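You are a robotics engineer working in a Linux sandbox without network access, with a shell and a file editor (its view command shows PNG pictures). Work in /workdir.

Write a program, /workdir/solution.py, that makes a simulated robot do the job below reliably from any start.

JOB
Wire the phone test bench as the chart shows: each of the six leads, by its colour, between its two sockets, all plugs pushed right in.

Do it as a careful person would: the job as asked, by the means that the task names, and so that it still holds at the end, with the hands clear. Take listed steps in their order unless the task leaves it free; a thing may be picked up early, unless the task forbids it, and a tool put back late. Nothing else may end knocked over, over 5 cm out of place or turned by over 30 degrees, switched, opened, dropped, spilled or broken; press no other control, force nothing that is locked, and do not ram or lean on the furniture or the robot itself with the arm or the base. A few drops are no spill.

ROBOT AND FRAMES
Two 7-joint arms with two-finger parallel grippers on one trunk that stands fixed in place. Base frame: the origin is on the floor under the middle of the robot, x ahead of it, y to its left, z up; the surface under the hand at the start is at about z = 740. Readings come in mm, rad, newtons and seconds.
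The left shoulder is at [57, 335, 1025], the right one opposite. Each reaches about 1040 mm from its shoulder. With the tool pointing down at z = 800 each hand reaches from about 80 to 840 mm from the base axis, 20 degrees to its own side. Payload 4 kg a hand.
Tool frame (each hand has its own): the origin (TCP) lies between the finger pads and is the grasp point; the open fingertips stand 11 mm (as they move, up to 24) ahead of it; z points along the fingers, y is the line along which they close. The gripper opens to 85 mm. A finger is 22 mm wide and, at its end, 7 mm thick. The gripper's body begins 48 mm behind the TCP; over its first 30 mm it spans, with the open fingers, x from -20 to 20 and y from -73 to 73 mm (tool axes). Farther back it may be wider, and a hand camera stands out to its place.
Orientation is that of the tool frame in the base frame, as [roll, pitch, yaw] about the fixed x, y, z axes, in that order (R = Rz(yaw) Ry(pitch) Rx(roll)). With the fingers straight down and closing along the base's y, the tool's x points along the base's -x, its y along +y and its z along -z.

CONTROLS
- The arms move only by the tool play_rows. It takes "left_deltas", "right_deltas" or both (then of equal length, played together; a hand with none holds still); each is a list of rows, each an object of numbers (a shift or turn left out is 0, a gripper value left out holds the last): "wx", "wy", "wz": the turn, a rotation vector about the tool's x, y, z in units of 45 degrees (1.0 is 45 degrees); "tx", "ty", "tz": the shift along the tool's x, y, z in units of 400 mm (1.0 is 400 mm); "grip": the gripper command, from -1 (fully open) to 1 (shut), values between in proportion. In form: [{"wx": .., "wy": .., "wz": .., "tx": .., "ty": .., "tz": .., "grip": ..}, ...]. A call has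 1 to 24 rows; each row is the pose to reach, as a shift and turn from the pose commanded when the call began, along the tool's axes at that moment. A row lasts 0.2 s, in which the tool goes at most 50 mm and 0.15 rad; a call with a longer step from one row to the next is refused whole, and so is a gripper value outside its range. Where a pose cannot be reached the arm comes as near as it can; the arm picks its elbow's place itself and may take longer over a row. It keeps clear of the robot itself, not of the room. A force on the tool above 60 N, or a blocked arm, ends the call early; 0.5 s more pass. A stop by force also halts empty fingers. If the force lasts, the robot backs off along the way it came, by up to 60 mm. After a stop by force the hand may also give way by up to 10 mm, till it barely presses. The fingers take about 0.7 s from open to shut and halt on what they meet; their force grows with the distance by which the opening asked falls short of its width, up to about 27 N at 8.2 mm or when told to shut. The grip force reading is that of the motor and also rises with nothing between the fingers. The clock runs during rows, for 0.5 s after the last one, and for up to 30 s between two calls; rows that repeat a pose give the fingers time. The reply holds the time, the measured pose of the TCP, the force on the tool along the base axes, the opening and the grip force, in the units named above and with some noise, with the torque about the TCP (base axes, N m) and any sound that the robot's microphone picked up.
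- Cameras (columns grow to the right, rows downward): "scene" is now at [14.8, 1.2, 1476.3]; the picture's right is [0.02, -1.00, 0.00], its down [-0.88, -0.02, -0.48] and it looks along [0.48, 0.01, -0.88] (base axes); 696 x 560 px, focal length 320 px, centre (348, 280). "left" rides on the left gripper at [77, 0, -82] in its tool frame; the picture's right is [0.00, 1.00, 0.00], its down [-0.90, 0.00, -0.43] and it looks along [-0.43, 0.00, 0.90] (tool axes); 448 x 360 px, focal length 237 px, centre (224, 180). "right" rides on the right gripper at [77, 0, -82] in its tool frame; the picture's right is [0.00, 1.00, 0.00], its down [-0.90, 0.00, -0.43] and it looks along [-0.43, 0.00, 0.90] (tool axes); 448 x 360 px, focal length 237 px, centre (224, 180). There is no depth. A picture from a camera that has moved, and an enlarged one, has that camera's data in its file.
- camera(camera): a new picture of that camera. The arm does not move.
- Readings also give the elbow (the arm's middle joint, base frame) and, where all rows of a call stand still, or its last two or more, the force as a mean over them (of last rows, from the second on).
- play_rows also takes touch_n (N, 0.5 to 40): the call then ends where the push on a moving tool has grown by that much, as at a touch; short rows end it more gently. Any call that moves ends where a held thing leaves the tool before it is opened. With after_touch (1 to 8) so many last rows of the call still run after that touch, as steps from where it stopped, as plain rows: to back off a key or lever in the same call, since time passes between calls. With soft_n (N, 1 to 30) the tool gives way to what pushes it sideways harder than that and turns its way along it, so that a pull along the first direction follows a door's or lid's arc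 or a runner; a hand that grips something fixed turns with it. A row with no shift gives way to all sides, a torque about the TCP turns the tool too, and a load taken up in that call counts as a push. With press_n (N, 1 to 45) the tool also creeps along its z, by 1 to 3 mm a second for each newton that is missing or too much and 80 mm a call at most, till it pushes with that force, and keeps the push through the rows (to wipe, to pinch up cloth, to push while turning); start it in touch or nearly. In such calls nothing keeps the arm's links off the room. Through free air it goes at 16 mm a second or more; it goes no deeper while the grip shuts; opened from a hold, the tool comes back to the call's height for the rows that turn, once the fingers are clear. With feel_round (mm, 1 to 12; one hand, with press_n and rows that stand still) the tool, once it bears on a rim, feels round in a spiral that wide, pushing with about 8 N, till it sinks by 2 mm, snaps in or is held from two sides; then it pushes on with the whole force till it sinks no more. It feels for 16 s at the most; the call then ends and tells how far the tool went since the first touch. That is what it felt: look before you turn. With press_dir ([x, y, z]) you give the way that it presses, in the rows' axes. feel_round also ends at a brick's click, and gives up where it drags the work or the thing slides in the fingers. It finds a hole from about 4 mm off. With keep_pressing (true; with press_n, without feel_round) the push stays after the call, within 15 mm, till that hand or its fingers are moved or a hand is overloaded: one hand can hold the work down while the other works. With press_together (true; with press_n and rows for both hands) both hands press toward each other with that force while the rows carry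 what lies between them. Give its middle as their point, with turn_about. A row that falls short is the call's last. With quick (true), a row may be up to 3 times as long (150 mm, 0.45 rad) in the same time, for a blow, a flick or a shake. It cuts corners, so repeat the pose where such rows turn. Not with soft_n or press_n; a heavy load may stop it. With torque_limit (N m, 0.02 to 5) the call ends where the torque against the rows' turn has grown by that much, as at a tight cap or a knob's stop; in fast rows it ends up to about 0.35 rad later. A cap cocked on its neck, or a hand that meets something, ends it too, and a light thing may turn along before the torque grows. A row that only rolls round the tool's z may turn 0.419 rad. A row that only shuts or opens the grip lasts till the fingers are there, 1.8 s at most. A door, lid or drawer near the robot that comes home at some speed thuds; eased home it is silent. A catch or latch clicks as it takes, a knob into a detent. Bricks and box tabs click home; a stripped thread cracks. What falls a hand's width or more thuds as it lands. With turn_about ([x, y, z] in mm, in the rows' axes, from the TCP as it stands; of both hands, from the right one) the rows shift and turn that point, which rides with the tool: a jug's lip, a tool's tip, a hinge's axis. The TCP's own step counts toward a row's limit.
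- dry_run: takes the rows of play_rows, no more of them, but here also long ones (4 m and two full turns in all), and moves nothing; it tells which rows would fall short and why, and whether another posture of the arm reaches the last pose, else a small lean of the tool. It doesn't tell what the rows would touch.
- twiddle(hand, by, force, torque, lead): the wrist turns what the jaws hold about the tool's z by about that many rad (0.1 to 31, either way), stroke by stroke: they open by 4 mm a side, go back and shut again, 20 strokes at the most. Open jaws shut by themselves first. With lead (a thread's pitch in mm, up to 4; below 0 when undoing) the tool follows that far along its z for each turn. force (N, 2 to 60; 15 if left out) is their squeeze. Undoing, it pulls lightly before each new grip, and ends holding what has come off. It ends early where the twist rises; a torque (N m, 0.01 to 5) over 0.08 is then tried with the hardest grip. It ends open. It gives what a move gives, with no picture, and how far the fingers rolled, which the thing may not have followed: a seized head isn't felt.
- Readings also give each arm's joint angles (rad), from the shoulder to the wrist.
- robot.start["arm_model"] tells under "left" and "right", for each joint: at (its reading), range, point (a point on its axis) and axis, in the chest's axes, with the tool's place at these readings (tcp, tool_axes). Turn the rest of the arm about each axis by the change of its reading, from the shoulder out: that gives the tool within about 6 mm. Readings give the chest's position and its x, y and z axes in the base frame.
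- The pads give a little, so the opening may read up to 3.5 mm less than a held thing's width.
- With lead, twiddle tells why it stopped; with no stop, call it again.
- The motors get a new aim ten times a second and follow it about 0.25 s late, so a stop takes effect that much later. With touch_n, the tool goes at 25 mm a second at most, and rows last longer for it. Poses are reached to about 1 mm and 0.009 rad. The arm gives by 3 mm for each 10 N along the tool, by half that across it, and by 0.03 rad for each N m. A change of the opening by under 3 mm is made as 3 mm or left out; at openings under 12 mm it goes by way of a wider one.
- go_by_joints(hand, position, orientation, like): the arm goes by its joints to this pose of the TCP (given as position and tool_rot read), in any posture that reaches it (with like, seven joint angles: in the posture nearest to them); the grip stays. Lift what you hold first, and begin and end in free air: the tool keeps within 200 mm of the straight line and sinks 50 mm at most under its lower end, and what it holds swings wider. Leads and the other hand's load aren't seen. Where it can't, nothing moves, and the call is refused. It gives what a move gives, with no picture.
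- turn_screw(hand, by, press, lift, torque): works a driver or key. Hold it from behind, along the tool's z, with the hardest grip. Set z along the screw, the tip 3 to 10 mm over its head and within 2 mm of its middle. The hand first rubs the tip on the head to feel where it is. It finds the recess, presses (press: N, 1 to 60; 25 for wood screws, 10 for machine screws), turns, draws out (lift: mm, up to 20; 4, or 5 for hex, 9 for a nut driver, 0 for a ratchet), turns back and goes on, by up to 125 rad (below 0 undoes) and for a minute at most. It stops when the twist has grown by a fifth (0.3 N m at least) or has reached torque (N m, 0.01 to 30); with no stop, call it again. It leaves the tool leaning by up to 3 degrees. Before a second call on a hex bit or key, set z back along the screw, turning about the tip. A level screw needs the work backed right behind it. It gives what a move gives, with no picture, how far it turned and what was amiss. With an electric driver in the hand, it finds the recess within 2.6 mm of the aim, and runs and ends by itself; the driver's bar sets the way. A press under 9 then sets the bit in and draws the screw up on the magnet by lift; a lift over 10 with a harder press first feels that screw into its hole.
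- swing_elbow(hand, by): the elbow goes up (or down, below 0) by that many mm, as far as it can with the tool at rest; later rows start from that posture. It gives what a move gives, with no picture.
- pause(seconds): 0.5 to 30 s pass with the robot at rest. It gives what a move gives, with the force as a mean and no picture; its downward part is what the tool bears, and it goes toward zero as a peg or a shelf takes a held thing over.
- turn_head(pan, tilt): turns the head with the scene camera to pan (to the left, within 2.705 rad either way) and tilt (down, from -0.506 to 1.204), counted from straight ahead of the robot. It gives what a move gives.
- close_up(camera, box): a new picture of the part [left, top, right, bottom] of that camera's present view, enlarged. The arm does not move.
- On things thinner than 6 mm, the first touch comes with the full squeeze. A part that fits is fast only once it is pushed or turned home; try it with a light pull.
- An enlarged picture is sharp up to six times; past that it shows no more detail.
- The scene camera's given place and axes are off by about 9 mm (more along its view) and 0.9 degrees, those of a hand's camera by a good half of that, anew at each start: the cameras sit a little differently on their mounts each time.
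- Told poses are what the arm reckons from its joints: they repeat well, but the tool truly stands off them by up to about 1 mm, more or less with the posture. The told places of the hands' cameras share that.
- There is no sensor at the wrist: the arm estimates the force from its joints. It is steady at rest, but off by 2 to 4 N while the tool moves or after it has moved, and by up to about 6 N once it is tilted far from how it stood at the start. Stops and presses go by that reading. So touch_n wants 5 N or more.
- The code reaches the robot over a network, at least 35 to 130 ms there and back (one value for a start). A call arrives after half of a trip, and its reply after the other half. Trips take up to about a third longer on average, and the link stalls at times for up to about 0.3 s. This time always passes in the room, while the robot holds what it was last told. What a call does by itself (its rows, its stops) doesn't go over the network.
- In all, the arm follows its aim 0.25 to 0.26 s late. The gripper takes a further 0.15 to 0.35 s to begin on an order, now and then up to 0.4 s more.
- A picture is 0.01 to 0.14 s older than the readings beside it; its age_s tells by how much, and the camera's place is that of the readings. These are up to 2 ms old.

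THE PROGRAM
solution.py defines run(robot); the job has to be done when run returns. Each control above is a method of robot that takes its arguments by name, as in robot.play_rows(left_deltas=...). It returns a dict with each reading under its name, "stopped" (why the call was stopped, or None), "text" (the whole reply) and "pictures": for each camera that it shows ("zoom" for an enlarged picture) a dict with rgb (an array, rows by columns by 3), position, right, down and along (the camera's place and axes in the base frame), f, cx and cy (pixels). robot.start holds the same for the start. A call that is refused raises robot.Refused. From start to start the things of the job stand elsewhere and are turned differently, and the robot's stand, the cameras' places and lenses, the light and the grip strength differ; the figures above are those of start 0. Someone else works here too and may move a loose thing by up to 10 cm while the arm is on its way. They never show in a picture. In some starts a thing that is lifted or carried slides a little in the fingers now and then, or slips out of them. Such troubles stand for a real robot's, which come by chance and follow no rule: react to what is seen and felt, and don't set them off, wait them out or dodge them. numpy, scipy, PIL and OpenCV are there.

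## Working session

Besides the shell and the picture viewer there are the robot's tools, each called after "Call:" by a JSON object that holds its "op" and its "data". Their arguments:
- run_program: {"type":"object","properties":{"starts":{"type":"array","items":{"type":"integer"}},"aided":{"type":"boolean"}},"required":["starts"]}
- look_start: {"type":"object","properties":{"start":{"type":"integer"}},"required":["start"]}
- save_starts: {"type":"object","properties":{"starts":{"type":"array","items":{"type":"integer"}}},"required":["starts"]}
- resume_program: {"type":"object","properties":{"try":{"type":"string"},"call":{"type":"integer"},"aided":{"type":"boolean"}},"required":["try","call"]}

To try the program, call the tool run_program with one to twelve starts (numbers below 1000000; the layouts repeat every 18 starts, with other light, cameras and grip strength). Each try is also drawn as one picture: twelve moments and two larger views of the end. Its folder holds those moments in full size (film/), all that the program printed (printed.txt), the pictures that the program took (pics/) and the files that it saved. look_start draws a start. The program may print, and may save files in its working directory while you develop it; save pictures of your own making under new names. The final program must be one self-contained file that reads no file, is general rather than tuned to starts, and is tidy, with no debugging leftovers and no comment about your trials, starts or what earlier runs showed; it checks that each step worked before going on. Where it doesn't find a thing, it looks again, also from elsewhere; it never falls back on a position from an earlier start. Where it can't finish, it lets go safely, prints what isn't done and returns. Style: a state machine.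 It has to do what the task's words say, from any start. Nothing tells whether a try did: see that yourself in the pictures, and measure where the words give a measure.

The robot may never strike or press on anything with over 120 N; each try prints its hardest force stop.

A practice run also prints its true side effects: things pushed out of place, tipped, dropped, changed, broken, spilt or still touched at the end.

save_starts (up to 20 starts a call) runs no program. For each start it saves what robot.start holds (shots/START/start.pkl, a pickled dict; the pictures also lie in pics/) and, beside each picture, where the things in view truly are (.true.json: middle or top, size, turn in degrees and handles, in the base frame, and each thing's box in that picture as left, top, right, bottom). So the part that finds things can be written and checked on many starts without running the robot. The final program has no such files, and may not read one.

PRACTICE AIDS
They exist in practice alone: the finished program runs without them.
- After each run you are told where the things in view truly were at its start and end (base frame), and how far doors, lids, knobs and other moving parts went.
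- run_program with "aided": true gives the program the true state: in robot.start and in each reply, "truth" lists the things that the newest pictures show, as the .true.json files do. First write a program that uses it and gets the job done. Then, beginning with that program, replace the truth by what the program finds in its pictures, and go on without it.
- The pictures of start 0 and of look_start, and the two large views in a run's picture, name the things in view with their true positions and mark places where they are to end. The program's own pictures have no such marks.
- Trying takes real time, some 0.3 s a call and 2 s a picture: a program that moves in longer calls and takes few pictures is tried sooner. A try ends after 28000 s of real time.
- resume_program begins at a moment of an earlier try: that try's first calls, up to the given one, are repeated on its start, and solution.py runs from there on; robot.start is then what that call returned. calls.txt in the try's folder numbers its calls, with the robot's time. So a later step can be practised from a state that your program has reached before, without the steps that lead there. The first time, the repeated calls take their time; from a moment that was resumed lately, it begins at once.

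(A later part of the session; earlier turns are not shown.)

```bash
cd /workdir/dev; cat src/20_arm.py
```

```text
# ------------------------------------------------------------- arms and the room

FINGER_END = 23.5     # how far the nearly shut fingertips stand ahead of the TCP
FINGER_HALF = 11.0    # half a finger's width
OPENING = 14.0        # how much wider than a plug the fingers come down
PARKING = np.array([-1.1, 0.3, -0.6, 1.4, 0.17, 1.5, 1.3])   # out of the head camera's way
JOINT_ROOM = np.array([1.0, 1.0, 1.0, 2.5, 1.0, 1.5, 1.0])   # weights of the joints' margins


def hand_balls(gap):
    """Balls (x, y, z, radius) in the tool frame that cover the hand; the fingertips first."""
    half = gap / 2
    fingers = [(7, half + 4, 19.5, 4), (6, half + 7, 10, 6.5), (6, half + 7, -5, 7),
               (6, half + 11, -22, 10), (4, half + 25, -27, 10), (5, half / 2 + 42, -46, 13),
               (4, half / 4 + 55, -66, 12)]
    balls = [(sx * x, sy * y, z, r) for x, y, z, r in fingers for sx in (-1, 1) for sy in (-1, 1)]
    for side in (-1, 1):
        balls += [(0, 20 * side, -66, 22), (-44, 9 * side, -92, 14), (-44, 9 * side, -110, 14),
                  (56, 24 * side, -152, 28)]
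    balls += [(0, 0, -95, 34), (0, 0, -125, 39), (0, 0, -165, 41), (0, 0, -210, 46), (0, 0, -255, 48),
              (81, 0, -98, 19), (55, 0, -113, 11)]
    return np.array(balls, float)


class Chain:
    """An arm's kinematics, for one posture or for an array of them."""

    def __init__(self, start, name):
        model = start["arm_model"][name]
        chest = Pose(start["chest position"], np.array(start["chest axes"]).T)
        self.rest, self.limits = np.array(model["at"]), np.array(model["range"])
        self.points, self.axes = chest.at(model["point"]), unit(np.array(model["axis"]) @ chest.R.T)
        self.tool = chest @ Pose(model["tcp"], Rotation.from_matrix(np.array(model["tool_axes"]).T).as_matrix())
        self.cross = np.array([np.cross(axis, -np.eye(3)) for axis in self.axes])

    def forward(self, q):
        """The tool's position and axes, and each joint's point and axis."""
        change = (np.asarray(q, float) - self.rest)[..., None, None]
        turns = np.eye(3) + np.sin(change) * self.cross + (1 - np.cos(change)) * (self.cross @ self.cross)
        R = np.broadcast_to(np.eye(3), change.shape[:-3] + (3, 3))
        shift, points, axes = 0.0, [], []
        for i in range(7):
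            points.append(R @ self.points[i] + shift)
            axes.append(R @ self.axes[i])
            R = R @ turns[..., i, :, :]
            shift = points[-1] - R @ self.points[i]
        return R @ self.tool.p + shift, R @ self.tool.R, np.stack(points, -2), np.stack(axes, -2)

    def solve(self, q, p, R, rounds, bounded=False):
        """Least joint motion to a pose, as the arm does it: postures, and how far they miss."""
        for _ in range(rounds):
            at, axes_now, points, axes = self.forward(q)
            columns = np.concatenate([np.cross(axes, at[..., None, :] - points) / 300, axes], -1)
            miss = np.concatenate([(p - at) / 300, rotation_vector(R @ axes_now.swapaxes(-1, -2))], -1)
            normal = columns.swapaxes(-1, -2) @ columns + 5e-4 * np.eye(6)
            step = (columns @ np.linalg.solve(normal, miss[..., None]))[..., 0]
            q = q + step / np.maximum(1, 2 * np.abs(step).max(-1, keepdims=True))
            if bounded:
                q = np.clip(q, *self.limits.T)
        return q, np.linalg.norm(miss, axis=-1)

    def margin(self, q):
        """How far a posture is from the joints' ends and from a straight elbow (rad)."""
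        room = np.minimum(q - self.limits[:, 0], self.limits[:, 1] - q) * JOINT_ROOM
        return np.minimum(room.min(-1), q[..., 3] - 0.3)

    def balls(self, q):
        """Balls that cover the upper arm and the forearm."""
        points = self.forward(q)[2]
        shoulder, elbow, wrist = points[..., 1:2, :], points[..., 3:4, :], points[..., 5:6, :]
        shares = np.array([[0.35], [0.68], [1.0]])
        centres = np.concatenate([shoulder + shares * (elbow - shoulder), elbow + shares * (wrist - elbow)], -2)
        return centres, np.full(6, 58.0)


class Room:
    """What hands and arms have to keep clear of, as boxes (low corner, high corner)."""

    def __init__(self):
        self.boxes = np.array([[(-90, -90, 0), (90, 90, 1600)]], float)

    def furnish(self, origin, plugged):
        """Put in the instruments, the standing plugs, the chart and the next workplaces."""
        boxes = [[(CASE_FRONT, c.right, 0), (c.back, c.left, c.height)] for c in CASES]
        boxes += [[(78, 108, 0), (108, 166, 80)], [(40, -352, 0), (125, -198, 47)],
                  [(170, -1500, 0), (500, -620, 320)], [(150, 560, 0), (500, 1500, 320)],
                  [(TABLE_EDGE, 545, 0), (500, 1500, 50)], [(-90, 590, 0), (500, 1500, 230)],
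                  [(-110, -1500, 0), (500, -600, 80)]]
        boxes += [[(125 + step, -310, 0), (500, 340, 50 + 1.75 * step)] for step in range(0, 150, 30)]
        for name in plugged:
            socket = SOCKETS[name]
            boxes.append([(-6, socket.y - 8, 0), (6, socket.y + 8, socket.z + 42)])
        self.boxes = np.concatenate([self.boxes[:1], np.array(boxes, float) + origin])

    def clearance(self, centres, radii, table=True):
        """The least gap between the balls (last axis but one of centres) and the room."""
        flat = centres.reshape(-1, 3)
        low, high = flat.min(0) - radii.max() - 60, flat.max(0) + radii.max() + 60
        gaps = centres[..., 2] - TABLE_Z if table else np.full(centres.shape[:-1], 1e3)
        for box in self.boxes[np.all((self.boxes[:, 0] < high) & (self.boxes[:, 1] > low), axis=1)]:
            outside = np.maximum(np.maximum(box[0] - centres, centres - box[1]), 0)
            gaps = np.minimum(gaps, np.sqrt((outside ** 2).sum(-1)))
        return (gaps - radii).min(-1)

    def hand_clearance(self, p, R, gap):
        """The same for a hand at these poses; its fingers may come down to the table."""
        balls = hand_balls(gap)
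        centres = p[..., None, :] + balls[:, :3] @ R.swapaxes(-1, -2)
        return np.minimum(self.clearance(centres[..., :12, :], balls[:12, 3], table=False),
                          self.clearance(centres[..., 12:, :], balls[12:, 3]))


class Arm:
    """One arm: its readings, the pose last commanded, and its moves."""

    def __init__(self, robot, name, room, cameras):
        self.robot, self.name, self.room, self.cameras = robot, name, room, cameras
        self.side = 1 if name == "left" else -1
        self.chain = Chain(robot.start, name)
        self.reading = robot.start
        self.aim = self.pose
        self.first_picture = robot.start["pictures"][name]
        self.mount = self.pose.inverse() @ Picture(self.first_picture).told
        self.other = None
        self.parked = False
        self.snapped = False   # whether a plug has been heard to snap home

    @property
    def pose(self):
        rot = Rotation.from_euler("xyz", self.reading[self.name + "_tool_rot"])
        return Pose(self.reading[self.name + "_position"], rot.as_matrix())

    @property
    def joints(self):
        return np.array(self.reading[self.name + "_joint angles"])

    @property
    def gap(self):
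        return self.reading[self.name + "_finger_gap"]

    @property
    def force(self):
        return np.array(self.reading[self.name + "_wrist_force"])

    def play(self, poses, gap=None, **options):
        """Go through the poses, one a row; returns why the arm stopped short, or None."""
        for first in range(0, len(poses), 20):
            part, rows = poses[first:first + 20], []
            for pose in part:
                step = self.aim.inverse() @ pose
                values = np.r_[step.p / 400, Rotation.from_matrix(step.R).as_rotvec() / (np.pi / 4)]
                rows.append(dict(zip(("tx", "ty", "tz", "wx", "wy", "wz"), map(float, values))))
                if gap is not None:
                    rows[-1]["grip"] = float(np.clip(1 - gap / 42.5, -1, 1))
            self.reading = self.robot.play_rows(**{self.name + "_deltas": rows}, **options)
            self.parked = False
            self.snapped |= "snap" in str(self.reading.get("heard"))
            self.aim = self.pose if self.reading["stopped"] else part[-1]
            if self.reading["stopped"]:
                return self.reading["stopped"]
        return None

    def rows_through(self, stations, stride, swing):
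        poses = [self.aim]
        for station in stations:
            poses += poses[-1].steps_to(station, stride, swing)
        return poses[1:]

    def move(self, *stations, stride=30.0, swing=0.12, rest=1, gap=None, **options):
        """Move in straight lines through free air, and make sure of having arrived."""
        stop = self.play(self.rows_through(stations, stride, swing) + [stations[-1]] * rest, gap, **options)
        if stop or np.linalg.norm(self.pose.p - stations[-1].p) > 8:
            self.aim = self.pose
            raise Trouble(f"the {self.name} arm did not arrive: {stop or 'out of reach'}")

    def press(self, pose):
        """Aim at a pose just past a contact; the arm's own give makes the force."""
        self.play(self.rows_through([pose], 1.5, 0.03) + [pose] * 2)

    def set_gap(self, gap):
        self.play([self.aim], gap)

    def look(self, points):
        """A close-up of the points from the hand's camera, and the tool's pose in it."""
        camera = self.pose @ self.mount
        view = dict(self.first_picture, position=camera.p, **dict(zip(("right", "down", "along"), camera.R.T)))
        picture = self.cameras.enlarge(self.name, Picture(view, self.cameras.error[self.name]), points)
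        return picture, picture.told @ self.mount.inverse()

    def body_clearance(self, q):
        """The least gap between the arm's links and the room or the other arm."""
        centres, radii = self.chain.balls(q)
        p, R = self.chain.forward(q)[:2]
        hand = p[..., None, :] + np.array([[0, 0, -60.0], [0, 0, -170]]) @ R.swapaxes(-1, -2)
        others = np.vstack([self.other.chain.balls(self.other.joints)[0], self.other.chain.points[:2],
                            self.other.pose.at([(0, 0, -30), (0, 0, -160)])])
        apart = np.linalg.norm(np.concatenate([centres, hand], -2)[..., None, :] - others, axis=-1)
        return np.minimum(self.room.clearance(centres, radii), apart.min((-1, -2)) - 140)

    def postures(self, p, R, count):
        """Up to count elbow-up postures for each pose: the postures and their poses' indices."""
        rng = np.random.default_rng(count)
        seeds = rng.uniform([-1.2, 0.4, -1.7, 1.0, -2.6, -1.6, -2.6], [1.2, 1.4, 0.7, 2.3, 2.6, 1.6, 2.6],
                            (len(p) * count, 7))
        index = np.repeat(np.arange(len(p)), count)
        q, miss = self.chain.solve(seeds, p[index], R[index], 14, True)
        elbow = self.chain.forward(q)[2][:, 3]
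        good = (miss < 2e-3) & (q[:, 1] > 0.15) & (np.abs(q[:, 2]) < 2.0) & (self.chain.margin(q) > 0.08)
        good &= (elbow[:, 2] > TABLE_Z + 270) & (elbow[:, 1] * self.side > 0)
        return q[good], index[good]

    def swing_is_clear(self, start, end):
        """Whether going by the joints from one posture to another keeps off the room."""
        q = start + np.linspace(0, 1, 25)[:, None] * (end - start)
        p, R = self.chain.forward(q)[:2]
        hand, body = self.room.hand_clearance(p, R, 40.0), self.body_clearance(q)
        lowest = min(p[0, 2], p[-1, 2], TABLE_Z + 200) - 15
        return (hand.min() > min(hand[0], hand[-1], 30) - 8 and p[:, 2].min() > lowest
                and body.min() > min(body[0] - 2, 0))

    def swing(self, posture, depth=0):
        """Go by the joints, in several legs where the arm refuses a long one."""
        p, R = self.chain.forward(posture)[:2]
        angles = Rotation.from_matrix(R).as_euler("xyz")
        try:
            self.reading = self.robot.go_by_joints(hand=self.name, position=p.tolist(),
                                                   orientation=angles.tolist(), like=posture.tolist())
        except self.robot.Refused as refusal:
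            if depth == 3:
                raise Trouble(f"the {self.name} arm refuses: {refusal}") from None
            self.swing((self.joints + posture) / 2, depth + 1)
            self.swing(posture, depth + 1)
            return
        self.parked = False
        self.aim = self.pose if self.reading["stopped"] else Pose(p, R)
        if self.reading["stopped"]:
            raise Trouble(f"the {self.name} arm was stopped: {self.reading['stopped']}")

    def raised(self, posture):
        """The posture after lifting the hand to well above everything on the table."""
        p, R = self.chain.forward(posture)[:2]
        for height in np.linspace(p[2], max(p[2], TABLE_Z + 300), 6):
            higher, miss = self.chain.solve(posture, np.r_[p[:2], height], R, 4)
            if miss > 0.01 or self.chain.margin(higher) < 0.03 or self.body_clearance(higher) < 2:
                break
            posture = higher
        return posture

    def can_follow(self, poses, gap):
        """Whether the arm can go through the poses from where it is, with the hand off the room."""
        q = self.joints
        for pose in poses:
            q, miss = self.chain.solve(q, pose.p, pose.R, 3)
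            if (miss > 0.01 or self.chain.margin(q) < 0.02 or self.body_clearance(q) < 0
                    or self.room.hand_clearance(pose.p, pose.R, gap) < 1):
                return False
        return True

    def withdraw(self):
        """Draw the fingers out of any loop of cord, along their axis and feeling for a snag."""
        back = -self.aim.R[:, 2]
        for direction in (back, unit(back + Z), Z):
            goal = self.aim + 90 * direction
            if self.can_follow(self.aim.steps_to(goal, 4, None), self.gap):
                stop = self.play(self.rows_through([goal], 5, 0.1), touch_n=9)
                note('  withdraw', direction, stop, self.force)  #DBG
                if not stop:
                    return

    def travel(self, posture):
        """Go to a posture through free air, high over the cords, by the first way that is clear."""
        here, high_here, high_there = self.joints, self.raised(self.joints), self.raised(posture)
        low_here, low_there = (int(self.chain.forward(q)[0][2] < TABLE_Z + 170) for q in (here, posture))
        tucked = (high_here + high_there) / 2 - np.array([0, 0.45, 0, 0, 0, 0, 0])
        detours = tucked + np.random.default_rng(0).normal(size=(60, 7)) * np.linspace(0, 0.7, 60)[:, None]
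        ways = [[high_here] * low_here + [high_there] * low_there, [high_here, high_there]]
        ways += [[high_here, q, high_there] for q in detours if self.chain.margin(q) > 0.05]
        for way in ways:
            legs = [here] + way + [posture]
            if all(self.swing_is_clear(a, b) for a, b in zip(legs, legs[1:])):
                for leg in legs[1:]:
                    if np.abs(leg - self.joints).max() > 0.02:
                        self.swing(leg)
                return
        raise Trouble(f"no clear way for the {self.name} arm")

    def reach(self, pose):
        """Travel to a pose in the handiest posture; False if there is none."""
        q = self.postures(pose.p[None], pose.R[None], 60)[0]
        q = q[self.body_clearance(q) > 15] if len(q) else q
        if not len(q) or self.room.hand_clearance(pose.p, pose.R, 85.0) < 25:
            return False
        effort = np.abs(q - self.joints).max(1) - 2 * np.minimum(self.chain.margin(q), 0.3)
        try:
            self.travel(q[np.argmin(effort)])
        except Trouble:
            return False
        return True

    def park(self):
        if not self.parked:
            self.travel(PARKING)
            self.parked = True
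```

```bash
cd /workdir/dev; cat src/30_bench.py src/40_plugs.py
```

```text
# -------------------------------------------------------------------- the bench

def socket_outline(kind):
    """Points, normals and part numbers of a socket's collar and of its metal rim."""
    if kind == "banana":
        angles = np.arange(40) * np.pi / 20
        normals = np.tile(np.column_stack([np.cos(angles), np.sin(angles)]), (2, 1))
        return normals * np.repeat([8.45, 3.2], 40)[:, None], normals, np.repeat([0, 2], 40)
    rim = (3.5, 7.3) if kind == "usb_a" else (2.55, 5.45)
    points, normals, parts = [], [], []
    for (part, half), axis, sign in product(enumerate(((7.0, 11.3), rim)), (0, 1), (-1, 1)):
        along, across = np.eye(2)[1 - axis], sign * np.eye(2)[axis]
        for share in np.linspace(-0.8, 0.8, 10):
            points.append((across + share * along) * half)
            normals.append(across)
            parts.append(2 * part + axis)
    return np.array(points), np.array(normals), np.array(parts)


def socket_response(picture, place, kind, reach, step):
    """How well a socket's outline fits at each level shift of up to reach from the place."""
    points, normals, _ = socket_outline(kind)
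    half = int(13 / step)
    margin = reach + half * step
    patch = picture.sample(level_grid(place - margin * (X + Y), (2 * margin, 2 * margin), step))
    field = edge_field(patch, 1.1, 0.03)
    stamp = np.zeros((2 * half + 1, 2 * half + 1, 2), np.float32)
    cells = np.round(points / step).astype(int) + half
    doubled = np.column_stack([normals[:, 1] ** 2 - normals[:, 0] ** 2, 2 * normals[:, 0] * normals[:, 1]])
    np.add.at(stamp, (cells[:, 0], cells[:, 1]), doubled / len(points))
    return cv2.matchTemplate(field, stamp, cv2.TM_CCORR)


def centre_socket(picture, place, kind):
    """The exact middle of a socket that is nearly at the place, or None if it is not clear."""
    points, normals, parts = socket_outline(kind)
    image = cv2.GaussianBlur(picture.rgb.astype(np.float32), (0, 0), 0.7)
    offsets = np.linspace(-1.2, 1.2, 33)
    design = np.column_stack([normals, np.eye(4)[parts]])
    for _ in range(2):
        lines = np.pad(points[:, None] + normals[:, None] * offsets[:, None], ((0, 0), (0, 0), (0, 1)))
        change = np.diff(picture.sample(place + lines, image), axis=1)
        edges = np.where(parts[:, None] < 2, np.linalg.norm(change, axis=-1), np.maximum(-change[..., 2], 0))
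        peaks = np.maximum(edges - 0.6 * edges.max(1, keepdims=True), 0) + 1e-9
        found = peaks @ (offsets[1:] + offsets[:-1]) / 2 / peaks.sum(1)
        weights = np.ones(len(points))
        for _ in range(5):
            fit = np.linalg.lstsq(design * weights[:, None], found * weights, rcond=None)[0]
            weights = 1 / np.hypot(1, (found - design @ fit) / 0.12)
        place = place + np.r_[fit[:2], 0]
    return place if np.median(np.abs(found - design @ fit)) < 0.2 else None


class Bench:
    """Where the row of sockets is.  Sightings of it also calibrate the three cameras."""

    def __init__(self, cameras):
        self.cameras = cameras
        cameras.error = {name: np.zeros(6) for name in cameras.error}
        self.origin, self.yaw = None, 0.0
        self.offsets = np.zeros((len(SOCKETS), 3))
        self.sightings = []
        self.misfit = None

    def place(self, name):
        return self.places(self.origin, self.yaw, self.offsets)[list(SOCKETS).index(name)]

    @staticmethod
    def places(origin, yaw, offsets):
        layout = np.array([(0, socket.y, socket.z) for socket in SOCKETS.values()])
        return origin + (layout + offsets) @ turn(Z, yaw).T

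    def find_roughly(self, picture):
        """Match the instruments' colours in a view from the head."""
        step, corner, inset = 3.0, np.array([300.0, -650, TABLE_Z + 35]), np.array([70.0, 400, 35])
        view = picture.sample(level_grid(corner, (650, 1300), step)).astype(np.float32)
        model = level_grid(-inset, (170, 810), step)
        paint = np.broadcast_to(np.float32(TABLE_PAINT), model.shape).copy()
        for case in CASES:
            paint[(model[..., 0] > CASE_FRONT - 15) & (model[..., 0] < case.back)
                  & (model[..., 1] > case.right) & (model[..., 1] < case.left)] = case.paint

        def hues(image):
            logs = np.log(image + 10)
            return logs - 0.7 * logs.mean(-1, keepdims=True)

        match = cv2.matchTemplate(hues(view), hues(paint), cv2.TM_CCOEFF_NORMED)
        cell = np.unravel_index(match.argmax(), match.shape)
        if match.max() < 0.4:
            raise Trouble("the bench is not in view")
        self.origin = corner + np.r_[np.array(cell) * step, 0] + inset * (1, 1, -1)

    def sight(self, camera, picture, reach):
        """Find the sockets in a picture, first all together, then each by itself."""
        step = 0.4
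        names = [name for name in SOCKETS if picture.shows(cube_round(self.place(name), (11, 13, 0))).all()]
        if len(names) < 2:
            return 0
        maps = [socket_response(picture, self.place(n), SOCKETS[n].kind, reach, step) for n in names]
        loose = [ndimage.maximum_filter(m, 13) for m in maps]
        spread = np.array([SOCKETS[name].y for name in names])
        spread = (spread - spread.mean()) / max(np.ptp(spread), 1) / step
        best = None
        for stretch, slant in product((0, -6, 6, -12, 12, -18, 18), (0, -6, 6, -12, 12)):
            shifts = np.round(np.outer(spread, (slant, stretch))).astype(int)
            total = sum(ndimage.shift(m, -s, order=0) for m, s in zip(loose, shifts))
            total = ndimage.uniform_filter(total, 7)
            if best is None or total.max() > best[0]:
                best = total.max(), np.array(np.unravel_index(total.argmax(), total.shape)) + shifts
        count = 0
        for name, response, cell in zip(names, maps, best[1]):
            low = np.clip(cell - 10, 0, len(response) - 1)
            window = response[low[0]:low[0] + 21, low[1]:low[1] + 21]
            peak = low + np.unravel_index(window.argmax(), window.shape)
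            place = centre_socket(picture, self.place(name) + np.r_[peak * step - reach, 0], SOCKETS[name].kind)
            if window.max() > 0.4 and place is not None:
                self.sightings.append((camera, list(SOCKETS).index(name), picture, picture.project(place)))
                count += 1
        if count:
            self.adjust()
        return count

    def adjust(self):
        """Fit the cameras' errors and the sockets' places to all sightings."""
        names = list(self.cameras.error)
        camera = np.array([names.index(s[0]) for s in self.sightings])
        socket = np.array([s[1] for s in self.sightings])
        p, R = (np.array([getattr(s[2].told, part) for s in self.sightings]) for part in "pR")
        seen = np.array([(s[3] - s[2].centre) / s[2].focal for s in self.sightings])
        spread = np.array([[7, 7, 14, 0.012, 0.012, 0.012]] + [[4, 4, 9, 0.007, 0.007, 0.007]] * 2)
        noise = np.where(camera == 0, 0.5, 0.25)[:, None]

        def misses(values):
            errors = values[:18].reshape(3, 6) * spread
            points = self.places(values[18:21], values[21], values[22:].reshape(-1, 3))[socket]
            local = np.einsum("nij,ni->nj", R, points - p) - errors[camera, :3]
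            local = Rotation.from_rotvec(-errors[camera, 3:]).apply(local)
            return local[:, :2] - seen * local[:, 2:]

        def residuals(values):
            scaled = misses(values) / noise
            return np.r_[(scaled / (1 + (scaled / 3) ** 2) ** 0.25).ravel(), values[:18],
                         (values[20] - TABLE_Z) / 3, values[21] / 2, values[22:] / 0.3]

        errors = np.array([self.cameras.error[name] for name in names]) / spread
        values = least_squares(residuals, np.r_[errors.ravel(), self.origin, self.yaw, self.offsets.ravel()],
                               method="lm").x
        self.cameras.error = dict(zip(names, values[:18].reshape(3, 6) * spread))
        self.origin, self.yaw, self.offsets = values[18:21], values[21], values[22:].reshape(-1, 3)
        self.misfit = float(np.percentile(np.linalg.norm(misses(values), axis=1), 80))

    def survey_from_head(self):
        whole = self.cameras.whole("scene")
        self.find_roughly(whole)
        seen = 0
        for middle in (210, -210, 0):
            view = Picture(whole.data, self.cameras.error["scene"])
            picture = self.cameras.enlarge("scene", view, cube_round(self.origin + (0, middle, 45), (40, 165, 20)))
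            seen += self.sight("scene", picture, 22)
        if seen < 6:
            raise Trouble("the head's camera does not find the sockets")

    def survey_from_hand(self, arm):
        """Look at the sockets with the wrist turned in several ways, one view of each group."""
        groups = [[(210, 0, 0, 240), (170, 0, -12, 240), (130, -15, -20, 240)],
                  [(150, 55, -5, 230), (190, 45, -15, 230), (110, 30, -25, 230)],
                  [(-70, 0, -35, 230), (0, -25, -35, 230), (60, 0, -35, 230), (100, 0, -20, 230)],
                  [(90, -60, -10, 290), (150, -50, -15, 290), (40, -45, -25, 290)],
                  [(-190, -35, -30, 240), (-130, -45, -35, 260), (-60, -40, -30, 260), (30, -20, -15, 240)]]
        good_views = 0
        for group in groups:
            for along, yaw, pitch, distance in group:
                target = self.origin + (0, along * arm.side, 50)
                axes = turn(Z, yaw * arm.side) @ turn(Y, pitch) @ DOWN @ arm.mount.R
                if arm.reach(Pose(target - distance * axes[:, 2], axes) @ arm.mount.inverse()):
                    arm.play([arm.aim] * 2)
                    picture = arm.look(cube_round(target, (20, 105, 15)))[0]
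                    good_views += self.sight(arm.name, picture, 14 if good_views else 34) >= 2
                    break
        if good_views < 3 or self.misfit > 1.0:
            raise Trouble(f"the {arm.name} camera does not find the sockets")


# --------------------------------------------------------------- seeing the plugs

# Colours as they look once the table top is balanced to TABLE_PAINT.
PAINTS = {
    "green": [(68, 157, 86), (25, 75, 32)],
    "red": [(211, 68, 62), (120, 30, 26)],
    "white": [(250, 245, 236), (170, 163, 152)],
    "yellow": [(226, 186, 53), (150, 118, 26)],
    "blue": [(69, 112, 199), (36, 58, 108)],
    "black": [(63, 62, 61), (25, 24, 23)],
    "room": [TABLE_PAINT, (100, 81, 57), (116, 152, 128), (148, 177, 197), (105, 89, 153), (215, 125, 50)],
}


def likenesses(image, gain):
    """For each lead, how much each pixel has its colour rather than any other (0 to 1)."""
    def features(rgb):
        r, g, b = np.moveaxis(np.log(np.float32(rgb) + 5), -1, 0)
        return np.stack([r - g, b - g, 0.1 * (r + g + b)], -1)

    seen = features(image * np.float32(gain))
    apart = {name: np.sqrt(np.min([((seen - f) ** 2).sum(-1) for f in features(paints)], axis=0))
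             for name, paints in PAINTS.items()}
    result = {}
    for colour in CHART:
        other = np.min([d for name, d in apart.items() if name != colour], axis=0)
        result[colour] = np.clip(2 * other / (other + apart[colour] + 0.02) - 0.5, 0, 1)
    return result


def plug_parts(kind):
    """The corners of a plug's three convex parts: body, metal tip and neck."""
    def ring(x, width, height, bevel):
        w, h = width / 2, height / 2
        return [(x, sy * y, sz * z) for y, z in ((w, h - bevel), (w - bevel, h)) for sy in (-1, 1) for sz in (-1, 1)]

    s = SHAPES[kind]
    taper, narrowing, rounding = (3.0, 1.7, 0.29) if kind == "banana" else (1.5, 1.3, 0.05)
    body = [p for x, less in ((0, 1.5), (-0.75, 0), (0.75 - s.length, 0), (-s.length, 1.5))
            for p in ring(x, s.width - less, s.height - less, s.bevel)]
    tip = [p for x, less in ((0, 0), (s.pin - taper, 0), (s.pin, narrowing))
           for p in ring(x, s.pin_width - less, s.pin_height - less, rounding * (s.pin_height - less))]
    return np.array(body), np.array(tip), np.array(ring(-s.length, 7, 7, 2) + ring(-s.length - NECK, 5, 5, 1.5))


def beyond_hull(points, corners):
    """How far points of a plane lie outside the convex hull of the corners (inside: below 0)."""
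    hull = cv2.convexHull(np.float32(corners))[:, 0]
    normals = np.float32(unit((np.roll(hull, -1, 0) - hull)[:, ::-1] * (1, -1)))
    return (np.tensordot(normals, np.float32(points), (1, -1)).T - (normals * hull).sum(1)).T.max(0)


class Sight:
    """One picture, made ready for fitting a plug of one colour."""

    def __init__(self, picture, colour, gain):
        self.picture = picture
        self.tones = cv2.GaussianBlur(np.sqrt(picture.rgb.astype(np.float32)), (0, 0), 0.8)
        self.likeness = likenesses(self.tones ** 2, gain)[colour]

    def outline(self, pose, parts):
        """Points of the body's and the tip's outline: in the plug's frame, their normals, their part."""
        pixels = [self.picture.project(pose.at(part)) for part in parts]
        spacing = 1.3 / self.picture.mm_per_pixel(pose.p)
        found = []
        for index in (0, 1):
            order = cv2.convexHull(np.float32(pixels[index]), returnPoints=False)[:, 0]
            along = pixels[index][np.roll(order, -1)] - pixels[index][order]
            counts = np.round(np.linalg.norm(along, axis=1) / spacing).astype(int)
            edge = np.repeat(np.arange(len(order)), counts)
            share = ((np.arange(len(edge)) - (np.cumsum(counts) - counts)[edge] + 0.5) / counts[edge])[:, None]
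            points = (1 - share) * parts[index][order[edge]] + share * parts[index][np.roll(order, -1)[edge]]
            normals = unit(along[edge][:, ::-1] * (1, -1))
            beyond = self.picture.project(pose.at(points)) + 0.3 * spacing * normals
            keep = np.all((beyond > 3) & (beyond < self.picture.size - 3), axis=1)
            for cover in pixels[:index] + pixels[index + 1:]:
                keep &= beyond_hull(beyond, cover) > 0
            found.append((points[keep], normals[keep], np.full(keep.sum(), index)))
        return [np.concatenate(column) for column in zip(*found)]

    def edges(self, pose, parts, reach):
        """How far outward (mm) the edge is seen from each outline point, how clearly, and the slopes."""
        points, normals, part = self.outline(pose, parts)
        scale = self.picture.mm_per_pixel(pose.p)
        step = max(0.5 * scale, reach / 24)
        offsets = np.arange(-round(reach / step) - 5, round(reach / step) + 6) * step
        lines = self.picture.project(pose.at(points))[:, None] + normals[:, None] * offsets[:, None] / scale
        if not len(lines):
            return np.zeros(0), np.zeros(0), np.zeros((0, 6)), part
        tones, likeness = sample(self.tones, lines), sample(self.likeness, lines)
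        change = np.linalg.norm(tones[:, 6:-4] - tones[:, 4:-6], axis=-1) / min(2 * step / scale, 3)
        inside, outside = likeness[:, :-10], likeness[:, 10:]
        fitting = np.where(part[:, None] == 0, (0.1 + inside) * (1.1 - outside), 0.6)
        strength = np.sqrt(change) * fitting * np.exp(-0.5 * (offsets[5:-5] / (0.7 * reach)) ** 2)
        near = np.abs(np.arange(change.shape[1]) - strength.argmax(1)[:, None]) <= 3
        peak = np.maximum(change * near - 0.6 * (change * near).max(1, keepdims=True), 0) + 1e-9 * near
        clear = np.minimum(strength.max(1) / 0.45, 1)

        camera = self.picture.pose
        local = (pose.at(points) - camera.p) @ camera.R
        across = np.column_stack([normals, -(normals * local[:, :2]).sum(1) / local[:, 2]]) @ camera.R.T @ pose.R
        return peak @ offsets[5:-5] / peak.sum(1), clear, np.hstack([across, np.cross(points, across)]), part


def slide_seen(sight, kind, pose, roll):
    """How far a plug has slid along its axis: to where its body's ends and its tip show best."""
    shape, body = SHAPES[kind], plug_parts(kind)[0] @ turn(X, roll).T
    xs, slides = np.arange(-shape.length - 10, shape.pin + 14, 0.25), np.arange(-8, 12, 0.25)

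    def steps(half_width, height):
        strip = pose.at(level_grid(np.array([xs[0], -half_width, height]), (np.ptp(xs), 2 * half_width), 0.25))
        slopes = ndimage.gaussian_filter1d(sight.picture.sample(strip, sight.tones), 1.5, axis=0, order=1)
        return np.minimum(np.linalg.norm(slopes, axis=-1), 0.35).mean(1)

    top, tip = steps(0.7 * body[:, 1].max(), body[:, 2].max() - 0.7), steps(1.0, 0.0)
    shown = sum(np.interp(slides + x, xs, strip) for x, strip in ((0, top), (-shape.length, top), (shape.pin, tip)))
    return slides[np.argmax(shown - 0.012 * np.abs(slides))]


def cord_seen(sights, pose, x):
    """How much of the lead's colour shows on a plug's axis, about this far along it."""
    strip = pose.at(level_grid(np.array([x - 1.5, -3, 0]), (3, 6), 0.5))
    return np.mean([cv2.blur(sight.picture.sample(strip, sight.likeness), (4, 1)).max(1) for sight in sights])


def fit_plug(sights, kind, guess, spread, reaches, roll=0.0):
    """Fit a plug's outline to the pictures.

    The spread tells how far it may be from the guess: along its three axes (mm)
    and about them (degrees).  The plug is rolled by some degrees within its frame.
    Returns the pose, and the share of the body's outline that is found again in
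    the pictures.
    """
    parts, pose = [part @ turn(X, roll).T for part in plug_parts(kind)], guess
    stiffness = np.diag(1 / np.r_[spread[:3], np.radians(spread[3:])] ** 2)
    for reach in reaches:
        found, clear, slopes, part = (np.concatenate(c) for c in zip(*[s.edges(pose, parts, reach) for s in sights]))
        if len(found) < 8:
            return guess, 0.0
        away = guess.inverse() @ pose
        drift, step = np.r_[away.p, rotation_vector(away.R)], np.zeros(6)
        for tolerance in (0.5, 0.3, 0.2, 0.15):
            weights = clear / (1 + ((found - slopes @ step) / (tolerance * reach)) ** 2) ** 2 / (0.5 * reach) ** 2
            step = np.linalg.solve(slopes.T * weights @ slopes + stiffness,
                                   slopes.T @ (weights * found) - stiffness @ drift)
        pose = pose @ Pose(step[:3], Rotation.from_rotvec(step[3:]).as_matrix())
    agrees = clear * np.exp(-0.5 * ((found - slopes @ step) / (0.35 * reach)) ** 2)
    return pose, float(agrees[part == 0].sum() / max((part == 0).sum(), 8))
```

```bash
cd /workdir/dev; cat src/45_table.py src/50_plan.py
```

```text
# ------------------------------------------------------- the table seen from above

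Plug = namedtuple("Plug", "colour kind pose score")
PLAN_CORNER, PLAN_SIZE = np.array([TABLE_EDGE + 2, -600, 6]), (480, 1160)


def plug_stamp(outlines, colour):
    """Weights that add up to 1 on a plug whose body, tip and neck have these corners."""
    cells = np.moveaxis(np.mgrid[-35:36, -35:36], 0, -1)
    body, tip, neck = (beyond_hull(cells, corners) for corners in outlines)
    around = (body > 0) & (body < 4) & (tip > 0) & (neck > 0)
    body, tip, neck = body < -0.5, (tip < 0) & (body > 0), (neck < -0.5) & (body > 0)
    metal = 0.0 if colour == "white" else -0.2
    return np.float32(sum(weight * area / max(area.sum(), 1)
                          for weight, area in ((0.8, body), (0.2, neck), (-0.8, around), (metal, tip))))


class Table:
    """A plan of the table from the head's camera, 1 mm to the cell, with the leads on it."""

    def __init__(self, cameras, bench):
        self.cameras, self.bench = cameras, bench
        self.first = None
        self.corner = self.eye = self.likeness = None

    def look(self, camera="scene"):
        """Make a new plan.  A hand's camera gives only the open table that it sees past its fingers."""
        self.corner = self.bench.origin + PLAN_CORNER
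        grid = level_grid(self.corner, PLAN_SIZE, 1.0)
        whole = self.cameras.whole(camera)
        self.eye, plan = whole.pose.p, whole.sample(grid)
        for along in (350, -380, 0):
            part = cube_round(self.bench.origin + (-75, along, 10), (215, 200, 0))
            picture = self.cameras.enlarge(camera, whole, part)
            shown = picture.shows(grid, 3)
            plan[shown] = picture.sample(grid)[shown]
        x, y, _ = np.moveaxis(grid - self.bench.origin, -1, 0)
        seen = (x < CASE_FRONT - 3) & (np.abs(y) < 490) & whole.shows(grid)
        if camera != "scene":
            seen &= whole.project(grid)[..., 1] < 0.58 * whole.size[1]
        self.cameras.gain[camera] = TABLE_PAINT / np.median(plan[seen], axis=0)
        plan = cv2.GaussianBlur(plan * np.float32(self.cameras.gain[camera]), (0, 0), 0.6)
        if self.first is None:
            self.first = plan
        if camera == "scene":
            seen |= cv2.GaussianBlur(np.abs(np.log((plan + 10) / (self.first + 10))).max(-1), (0, 0), 1) > 0.2
        self.likeness = {colour: likeness * seen for colour, likeness in likenesses(plan, np.ones(3)).items()}

    def cell(self, points):
        """Where in the plan points appear, as (row, column)."""
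        rays = np.asarray(points, float) - self.eye
        return (self.eye + rays * (self.corner[2] - self.eye[2]) / rays[..., 2:] - self.corner)[..., :2]

    def point(self, cell, height):
        """The point at this height over the table that appears in a cell."""
        ray = self.corner + np.r_[cell, 0] - self.eye
        return self.eye + ray * (self.bench.origin[2] + height - self.eye[2]) / ray[2]

    def values(self, image, points):
        return ndimage.map_coordinates(image, np.moveaxis(self.cell(points), -1, 0), order=1)

    def clutter(self, colour, frame, xs, half_width):
        """How many square mm of other leads lie in a strip along a frame's x."""
        zone = frame.at([(x, y, 0) for x in range(*xs) for y in np.arange(-half_width, half_width)])
        return sum(np.maximum(2 * self.values(likeness, zone) - 1, 0).sum()
                   for other, likeness in self.likeness.items() if other != colour)

    def floor_beside(self, plug):
        """How low the fingertips may come beside a plug without catching another lead's cord."""
        half_width = (SHAPES[plug.kind].width + OPENING) / 2 + 9
        crowded = self.clutter(plug.colour, plug.pose - 3 * Z, (-27, -9), half_width) > 8
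        return self.bench.origin[2] + (4.4 if crowded else 0.8)

    def resting_point(self, cell, half_height):
        """The same for something that lies on an instrument, if that is seen there, or on the table."""
        for case in CASES:
            x, y, _ = self.point(cell, case.height + half_height) - self.bench.origin
            if CASE_FRONT < x < case.back and case.right < y < case.left:
                return self.point(cell, case.height + half_height)
        return self.point(cell, half_height)

    def loose_plugs(self, colour, plugged):
        """The plugs of a lead that are in none of its sockets, as far as they are seen."""
        likeness = self.likeness[colour].copy()
        kinds = [SOCKETS[name].kind for name in CHART[colour].sockets if name not in plugged]
        for name in set(CHART[colour].sockets) & set(plugged):
            ends = self.cell(self.bench.place(name) + np.outer((0, 32), Z))[:, ::-1].astype(int)
            cv2.line(likeness, tuple(ends[0]), tuple(ends[1]), 0, 26)
        padded = np.pad(likeness, 48)
        blobs = cv2.GaussianBlur(likeness, (0, 0), 3.5)
        spots = []
        for _ in range(5):
            row, column = np.unravel_index(blobs.argmax(), blobs.shape)
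            if blobs.max() < 0.4:
                break
            cv2.circle(blobs, (int(column), int(row)), 24, 0, -1)
            patch = padded[row:row + 97, column:column + 97]
            spots.append({kind: self.match_plug(patch, np.array([row, column]), colour, kind) for kind in set(kinds)})
        best, best_total = [], 0
        for choice in product(range(len(spots) + 1), repeat=len(kinds)):
            plugs = [spots[i][kind] for i, kind in zip(choice, kinds) if i < len(spots) and spots[i][kind].score > 0.4]
            total = sum(plug.score for plug in plugs)
            if total > best_total and (len(plugs) < 2 or np.linalg.norm(plugs[0].pose.p - plugs[1].pose.p) > 10):
                best, best_total = plugs, total
        return best

    def match_plug(self, patch, cell, colour, kind):
        shape, parts, best = SHAPES[kind], plug_parts(kind), None
        middle = self.resting_point(cell, shape.height / 2)
        for heading in range(0, 360, 5):
            axes = turn(Z, heading)
            pose = Pose(middle + shape.length / 2 * axes[:, 0], axes)
            stamp = plug_stamp([self.cell(pose.at(part)) - cell for part in parts], colour)
            match = cv2.matchTemplate(patch, stamp, cv2.TM_CCORR)
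            if best is None or match.max() > best.score:
                shift = np.r_[np.unravel_index(match.argmax(), match.shape), 13] - 13
                best = Plug(colour, kind, pose + shift, float(match.max()))
        return best

    def cord_pieces(self, colour):
        """Frames, with x along the cord, at which a lead lies straight on the open table."""
        likeness = self.likeness[colour][:int(CASE_FRONT - TABLE_EDGE) - 15].astype(np.float32)
        ridge = cv2.GaussianBlur(likeness, (0, 0), 1.5)
        field = cv2.GaussianBlur(edge_field(np.dstack([100 * likeness ** 2] * 3), 1.5, 0.3), (0, 0), 5)
        found = (ridge > 0.5) & (ridge == ndimage.maximum_filter(ridge, 7)) & (np.linalg.norm(field, axis=-1) > 0.45)
        return [Pose(self.point(cell, 2.0), turn(Z, -heading_of(field[tuple(cell)]) / 2))
                for cell in np.argwhere(found)]

    def trace(self, colour, ends):
        """The cells of a lead's cord between two points, in steps of 2 mm."""
        cost = 1 / (0.03 + cv2.GaussianBlur(self.likeness[colour], (0, 0), 1.0)[::2, ::2] ** 2)
        number = np.arange(cost.size).reshape(cost.shape)
        here = number[1:-1, 1:-1].ravel()
        ways = [(0, 1), (1, 0), (1, 1), (1, -1)]
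        there = np.concatenate([here + rows * cost.shape[1] + columns for rows, columns in ways])
        here, lengths = np.tile(here, 4), np.repeat(np.linalg.norm(ways, axis=1), len(here))
        graph = sparse.csr_matrix((lengths * (cost.flat[here] + cost.flat[there]), (here, there)), (cost.size,) * 2)
        first, last = (number[tuple(np.clip(cell // 2, 1, np.array(cost.shape) - 2).astype(int))]
                       for cell in self.cell(ends))
        before = dijkstra(graph, directed=False, indices=last, return_predecessors=True)[1]
        path = [first]
        while path[-1] != last:
            path.append(before[path[-1]])
        return 2 * np.column_stack(np.unravel_index(path, cost.shape))

    def lies_on(self, upper, lower, cords):
        """Whether one lead's cord or plug is seen across the cord of another."""
        cells = cords[lower]
        cells = np.vstack([cells, (cells[1:] + cells[:-1]) // 2])
        hidden = cells[self.likeness[upper][tuple(cells.T)] > self.likeness[lower][tuple(cells.T)] + 0.4]
        return bool(np.any(np.linalg.norm(hidden[:, None] - cords[upper], axis=-1) < 8))
# ------------------------------------------------------------ planning a transfer

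HOVER = 80.0          # how high over its grasp the hand arrives and looks
CORD_START = (-45.0, 0.0, 0.0)   # where a cord begins to bend, in its plug's frame
Transfer = namedtuple("Transfer", "cost arm plug socket lean grasp carry seat posture")


def upright_frame(plug):
    """A lying plug's frame turned so that z is its upper side, and its width in that frame."""
    shape, axis = SHAPES[plug.kind], plug.pose.R[:, 0]
    level = axes_from(axis, Z)
    if plug.kind == "banana":
        return Pose(plug.pose.p, level), shape.width
    roll = np.degrees(np.arctan2(plug.pose.R[:, 1] @ level[:, 2], plug.pose.R[:, 1] @ level[:, 1]))
    roll = (roll + 90) % 180 - 90
    on_edge = abs(roll) > 60
    roll -= 90 * np.sign(roll) * on_edge
    return Pose(plug.pose.p, level @ turn(X, np.clip(0.5 * roll, -10, 10))), shape.height if on_edge else shape.width


def grasp_pose(frame, lean, floor):
    """The tool's pose on a plug: leaning back over the cord, the fingertips just behind the face."""
    sine, cosine = np.sin(np.radians(lean)), np.cos(np.radians(lean))
    axes = axes_from((cosine, 0, sine), (sine, 0, -cosine))
    tips = np.array([-3 - FINGER_HALF * cosine, 0, FINGER_HALF * sine - 5.5])
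    pose = frame @ Pose(tips - FINGER_END * axes[:, 2], axes)
    corners = pose.at([(x, y, FINGER_END) for x in (-FINGER_HALF, FINGER_HALF) for y in (-16, 16)])
    return pose + Z * max(floor - corners[:, 2].min(), 0)


class Planner:
    """Chooses the arm, the lean of the hand and the posture for taking a plug to a socket."""

    def __init__(self, arms, room, bench, table):
        self.arms, self.room, self.bench, self.table = arms, room, bench, table
        self.offered = {colour: [] for colour in CHART}   # where free plugs were meant to be laid before

    def carry(self, grasp, held, seat, way):
        """Poses from lifting a plug to holding it upright in front of its socket.

        Half way, the hand has made a share of its swing and leans by some degrees: the way.
        """
        lifted = grasp + Z * 50
        front = (seat + 30 * (seat.R[:, 2] + Z)) @ held.inverse()
        heading = heading_of(np.cross(Z, lifted.R[:, 1]))
        swing = (heading_of(np.cross(Z, front.R[:, 1])) - heading + 180) % 360 - 180
        middle = (lifted.p + front.p) / 2
        middle[0] = min(middle[0], self.bench.origin[0] - 75)
        middle[2] = max(lifted.p[2], front.p[2])
        return [lifted, Pose(middle, turn(Z, heading + way[0] * swing) @ turn(Y, way[1]) @ turn(X, 180)), front]

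    def seats(self, plug, width, socket):
        """The plug's poses in the socket that are worth trying, each with its cost."""
        shape = SHAPES[plug.kind]
        if plug.kind == "banana":
            yaws = [(yaw, abs(yaw) / 60) for yaw in (0, -25, 25, -50, 50, -80, 80)]
        else:
            yaws = [(0, 0), (180, 2)] if width == shape.width else [(-90, 1), (90, 1)]
        return [(Pose(self.bench.place(socket), turn(Z, yaw + self.bench.yaw) @ axes_from(-Z, -X)), cost)
                for yaw, cost in yaws]

    def options(self, plug, socket, floor, way):
        """Transfers for which the hand has room, as yet without an arm."""
        frame, width = upright_frame(plug)
        for (seat, cost), lean in product(self.seats(plug, width, socket), (45, 37, 53, 30, 61)):
            grasp = grasp_pose(frame, lean, floor)
            held = grasp.inverse() @ frame
            carry = self.carry(grasp, held, seat, way)
            seated = seat @ held.inverse()
            stations = [grasp + Z * HOVER, grasp] + carry + [seated + Z * 22, seated]
            path = stations[:1]
            for station, count in zip(stations[1:], (2, 1, 5, 5, 1, 1)):
                path += path[-1].steps_to(station, count, None)
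            p, R = np.array([pose.p for pose in path]), np.array([pose.R for pose in path])
            room = min(self.room.hand_clearance(p[:3], R[:3], width + OPENING).min(),
                       self.room.hand_clearance(p[3:], R[3:], width + 6).min())
            if room > 1.5:
                cost += abs(lean - 45) / 16 + max(8 - room, 0) / 3
                yield Transfer(cost, None, plug, socket, lean, grasp, carry, seat, None), p, R

    def best(self, plug, socket, arm=None):
        """The best transfer, or None.  A given arm is to go on from the posture it is in."""
        found, floor = [], self.table.floor_beside(plug)
        for way in ((0.5, 0), (0, 40), (1, -40), (0.5, 45), (0.5, -45)):
            found += filter(None, [self.best_by_way(plug, socket, floor, arm, way)])
            if found and found[-1].cost < 2.5:
                break
        return min(found, key=lambda transfer: transfer.cost, default=None)

    def best_by_way(self, plug, socket, floor, arm, way):
        options = list(self.options(plug, socket, floor, way))
        if not options:
            return None
        p, R = np.array([o[1] for o in options]), np.array([o[2] for o in options])
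        best = None
        for candidate in [arm] if arm else self.arms:
            if arm:
                index = np.arange(len(options))
                start = arm.chain.solve(np.tile(arm.joints, (len(index), 1)), p[:, 0], R[:, 0], 8)[0]
            else:
                start, index = candidate.postures(p[:, 0], R[:, 0], 300 // len(options) + 10)
            if not len(start):
                continue
            q, margin, room = start, np.full(len(start), 0.4), np.full(len(start), 60.0)
            for step in range(p.shape[1]):
                q, miss = candidate.chain.solve(q, p[index, step], R[index, step], 3)
                margin = np.minimum(margin, np.where(miss < 0.02, candidate.chain.margin(q), -1))
                room = np.minimum(room, candidate.body_clearance(q))
            costs = np.array([options[i][0].cost for i in index]) + 20 * (0.4 - margin) ** 2 + (60 - room) / 40
            costs += 0.3 * (start[:, 5] < 0) + 0.1 * np.abs(start - PARKING).max(1)
            costs[(margin < (0.02 if arm else 0.08)) | (room < 10)] = np.inf
            i = costs.argmin()
            if costs[i] < (best.cost if best else np.inf):
                best = options[index[i]][0]._replace(cost=float(costs[i]), arm=candidate, posture=start[i])
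        return best

    def stays_handy(self, free, socket, cord_starts):
        """Whether a lead's free plug can still be taken to the socket once its other end has gone this way.

        A cord that is nearly taut also swings the plug round, to point away from the other end.
        """
        frame, length = upright_frame(free)[0], CHART[free.colour].length
        for start in cord_starts:
            away = (frame.p - start) * (1, 1, 0)
            reach = np.sqrt(max(length ** 2 - (start[2] - frame.p[2]) ** 2, 0))
            if np.linalg.norm(away) > reach:
                frame = Pose(frame.p - away + reach * unit(away), axes_from(away, Z))
        frames = [Pose(frame.p, turn(Z, slew) @ frame.R) for slew in (-8, 8)]
        if np.linalg.norm(away) > 0.75 * reach:
            frames.append(Pose(frame.p, axes_from(unit(away) - 0.25 * X, Z)))
        note('  free', frame.p - self.bench.origin, [round(heading_of(f.R[:, 0])) for f in frames], [bool(self.best(free._replace(pose=f), socket)) for f in frames])  #DBG
        return all(self.best(free._replace(pose=frame), socket) for frame in frames)

    def laying_spots(self, socket, side):
        """Over which spots to let a lead hang, so that its free plug can be taken afterwards; the best first.

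        The cord arches to the side that it came from, so the plug comes to lie a little
        farther round to that side, as far from the socket as the cord lets it.
        """
        colour, other, spots, second_best = COLOUR_OF[socket], OTHER_END[socket], [], []
        length, foot = CHART[colour].length, self.bench.origin + (0, SOCKETS[socket].y, 5)
        for angle, sign in product(range(6, 82, 5), (-1, 1)):
            axes = turn(Z, 180 - sign * angle)
            frame = Pose(foot + (length - SOCKETS[socket].z) * axes[:, 0], axes)
            x, y, _ = frame.p - self.bench.origin
            if TABLE_EDGE + 45 < x < -110 and abs(y) < 440:
                used = sum(np.linalg.norm(frame.p - place) < 30 for place in self.offered[colour])
                cost = (abs(x + 160) / 40 + 4 * (side * sign < 0) + 2 * used + max(37 - angle, 0) / 8
                        + self.table.clutter(colour, frame, (-45, 15), 25) / 150)
                spots.append((cost, frame, sign))
        for _, frame, sign in sorted(spots, key=lambda spot: spot[0])[:16]:
            askew = [Pose(frame.p + 15 * X, frame.R @ turn(Z, sign * slew)) for slew in (-8, 24)]
            handy = [self.best(Plug(colour, SOCKETS[other].kind, pose, 1.0), other) for pose in askew]
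            spot = foot + 0.85 * length * turn(Z, sign * 1800 / length) @ frame.R[:, 0]
            if all(handy):
                self.offered[colour].append(frame.p)
                yield spot
            elif any(handy):
                second_best.append((frame.p, spot))
        for place, spot in second_best:
            self.offered[colour].append(place)
            yield spot

    def pinches(self, colour, plugs):
        """Upright poses of a hand in which it can pinch a lead's cord, the best first."""
        found = []
        for piece, flip in product(self.table.cord_pieces(colour), (0, 180)):
            pose = Pose(np.r_[piece.p[:2], self.bench.origin[2] + FINGER_END + 0.8], turn(Z, flip) @ piece.R @ DOWN)
            room = self.room.hand_clearance(pose.p, pose.R, 4 + OPENING)
            from_plug = min((np.linalg.norm(plug.pose.p - piece.p) for plug in plugs), default=70)
            if room > 2 and from_plug > 45:
                found.append((max(12 - room, 0) / 3 + abs(from_plug - 70) / 40
                              + self.table.clutter(colour, piece, (-12, 12), 17) / 20, pose))
        return [pose for _, pose in sorted(found, key=lambda pinch: pinch[0])]
```

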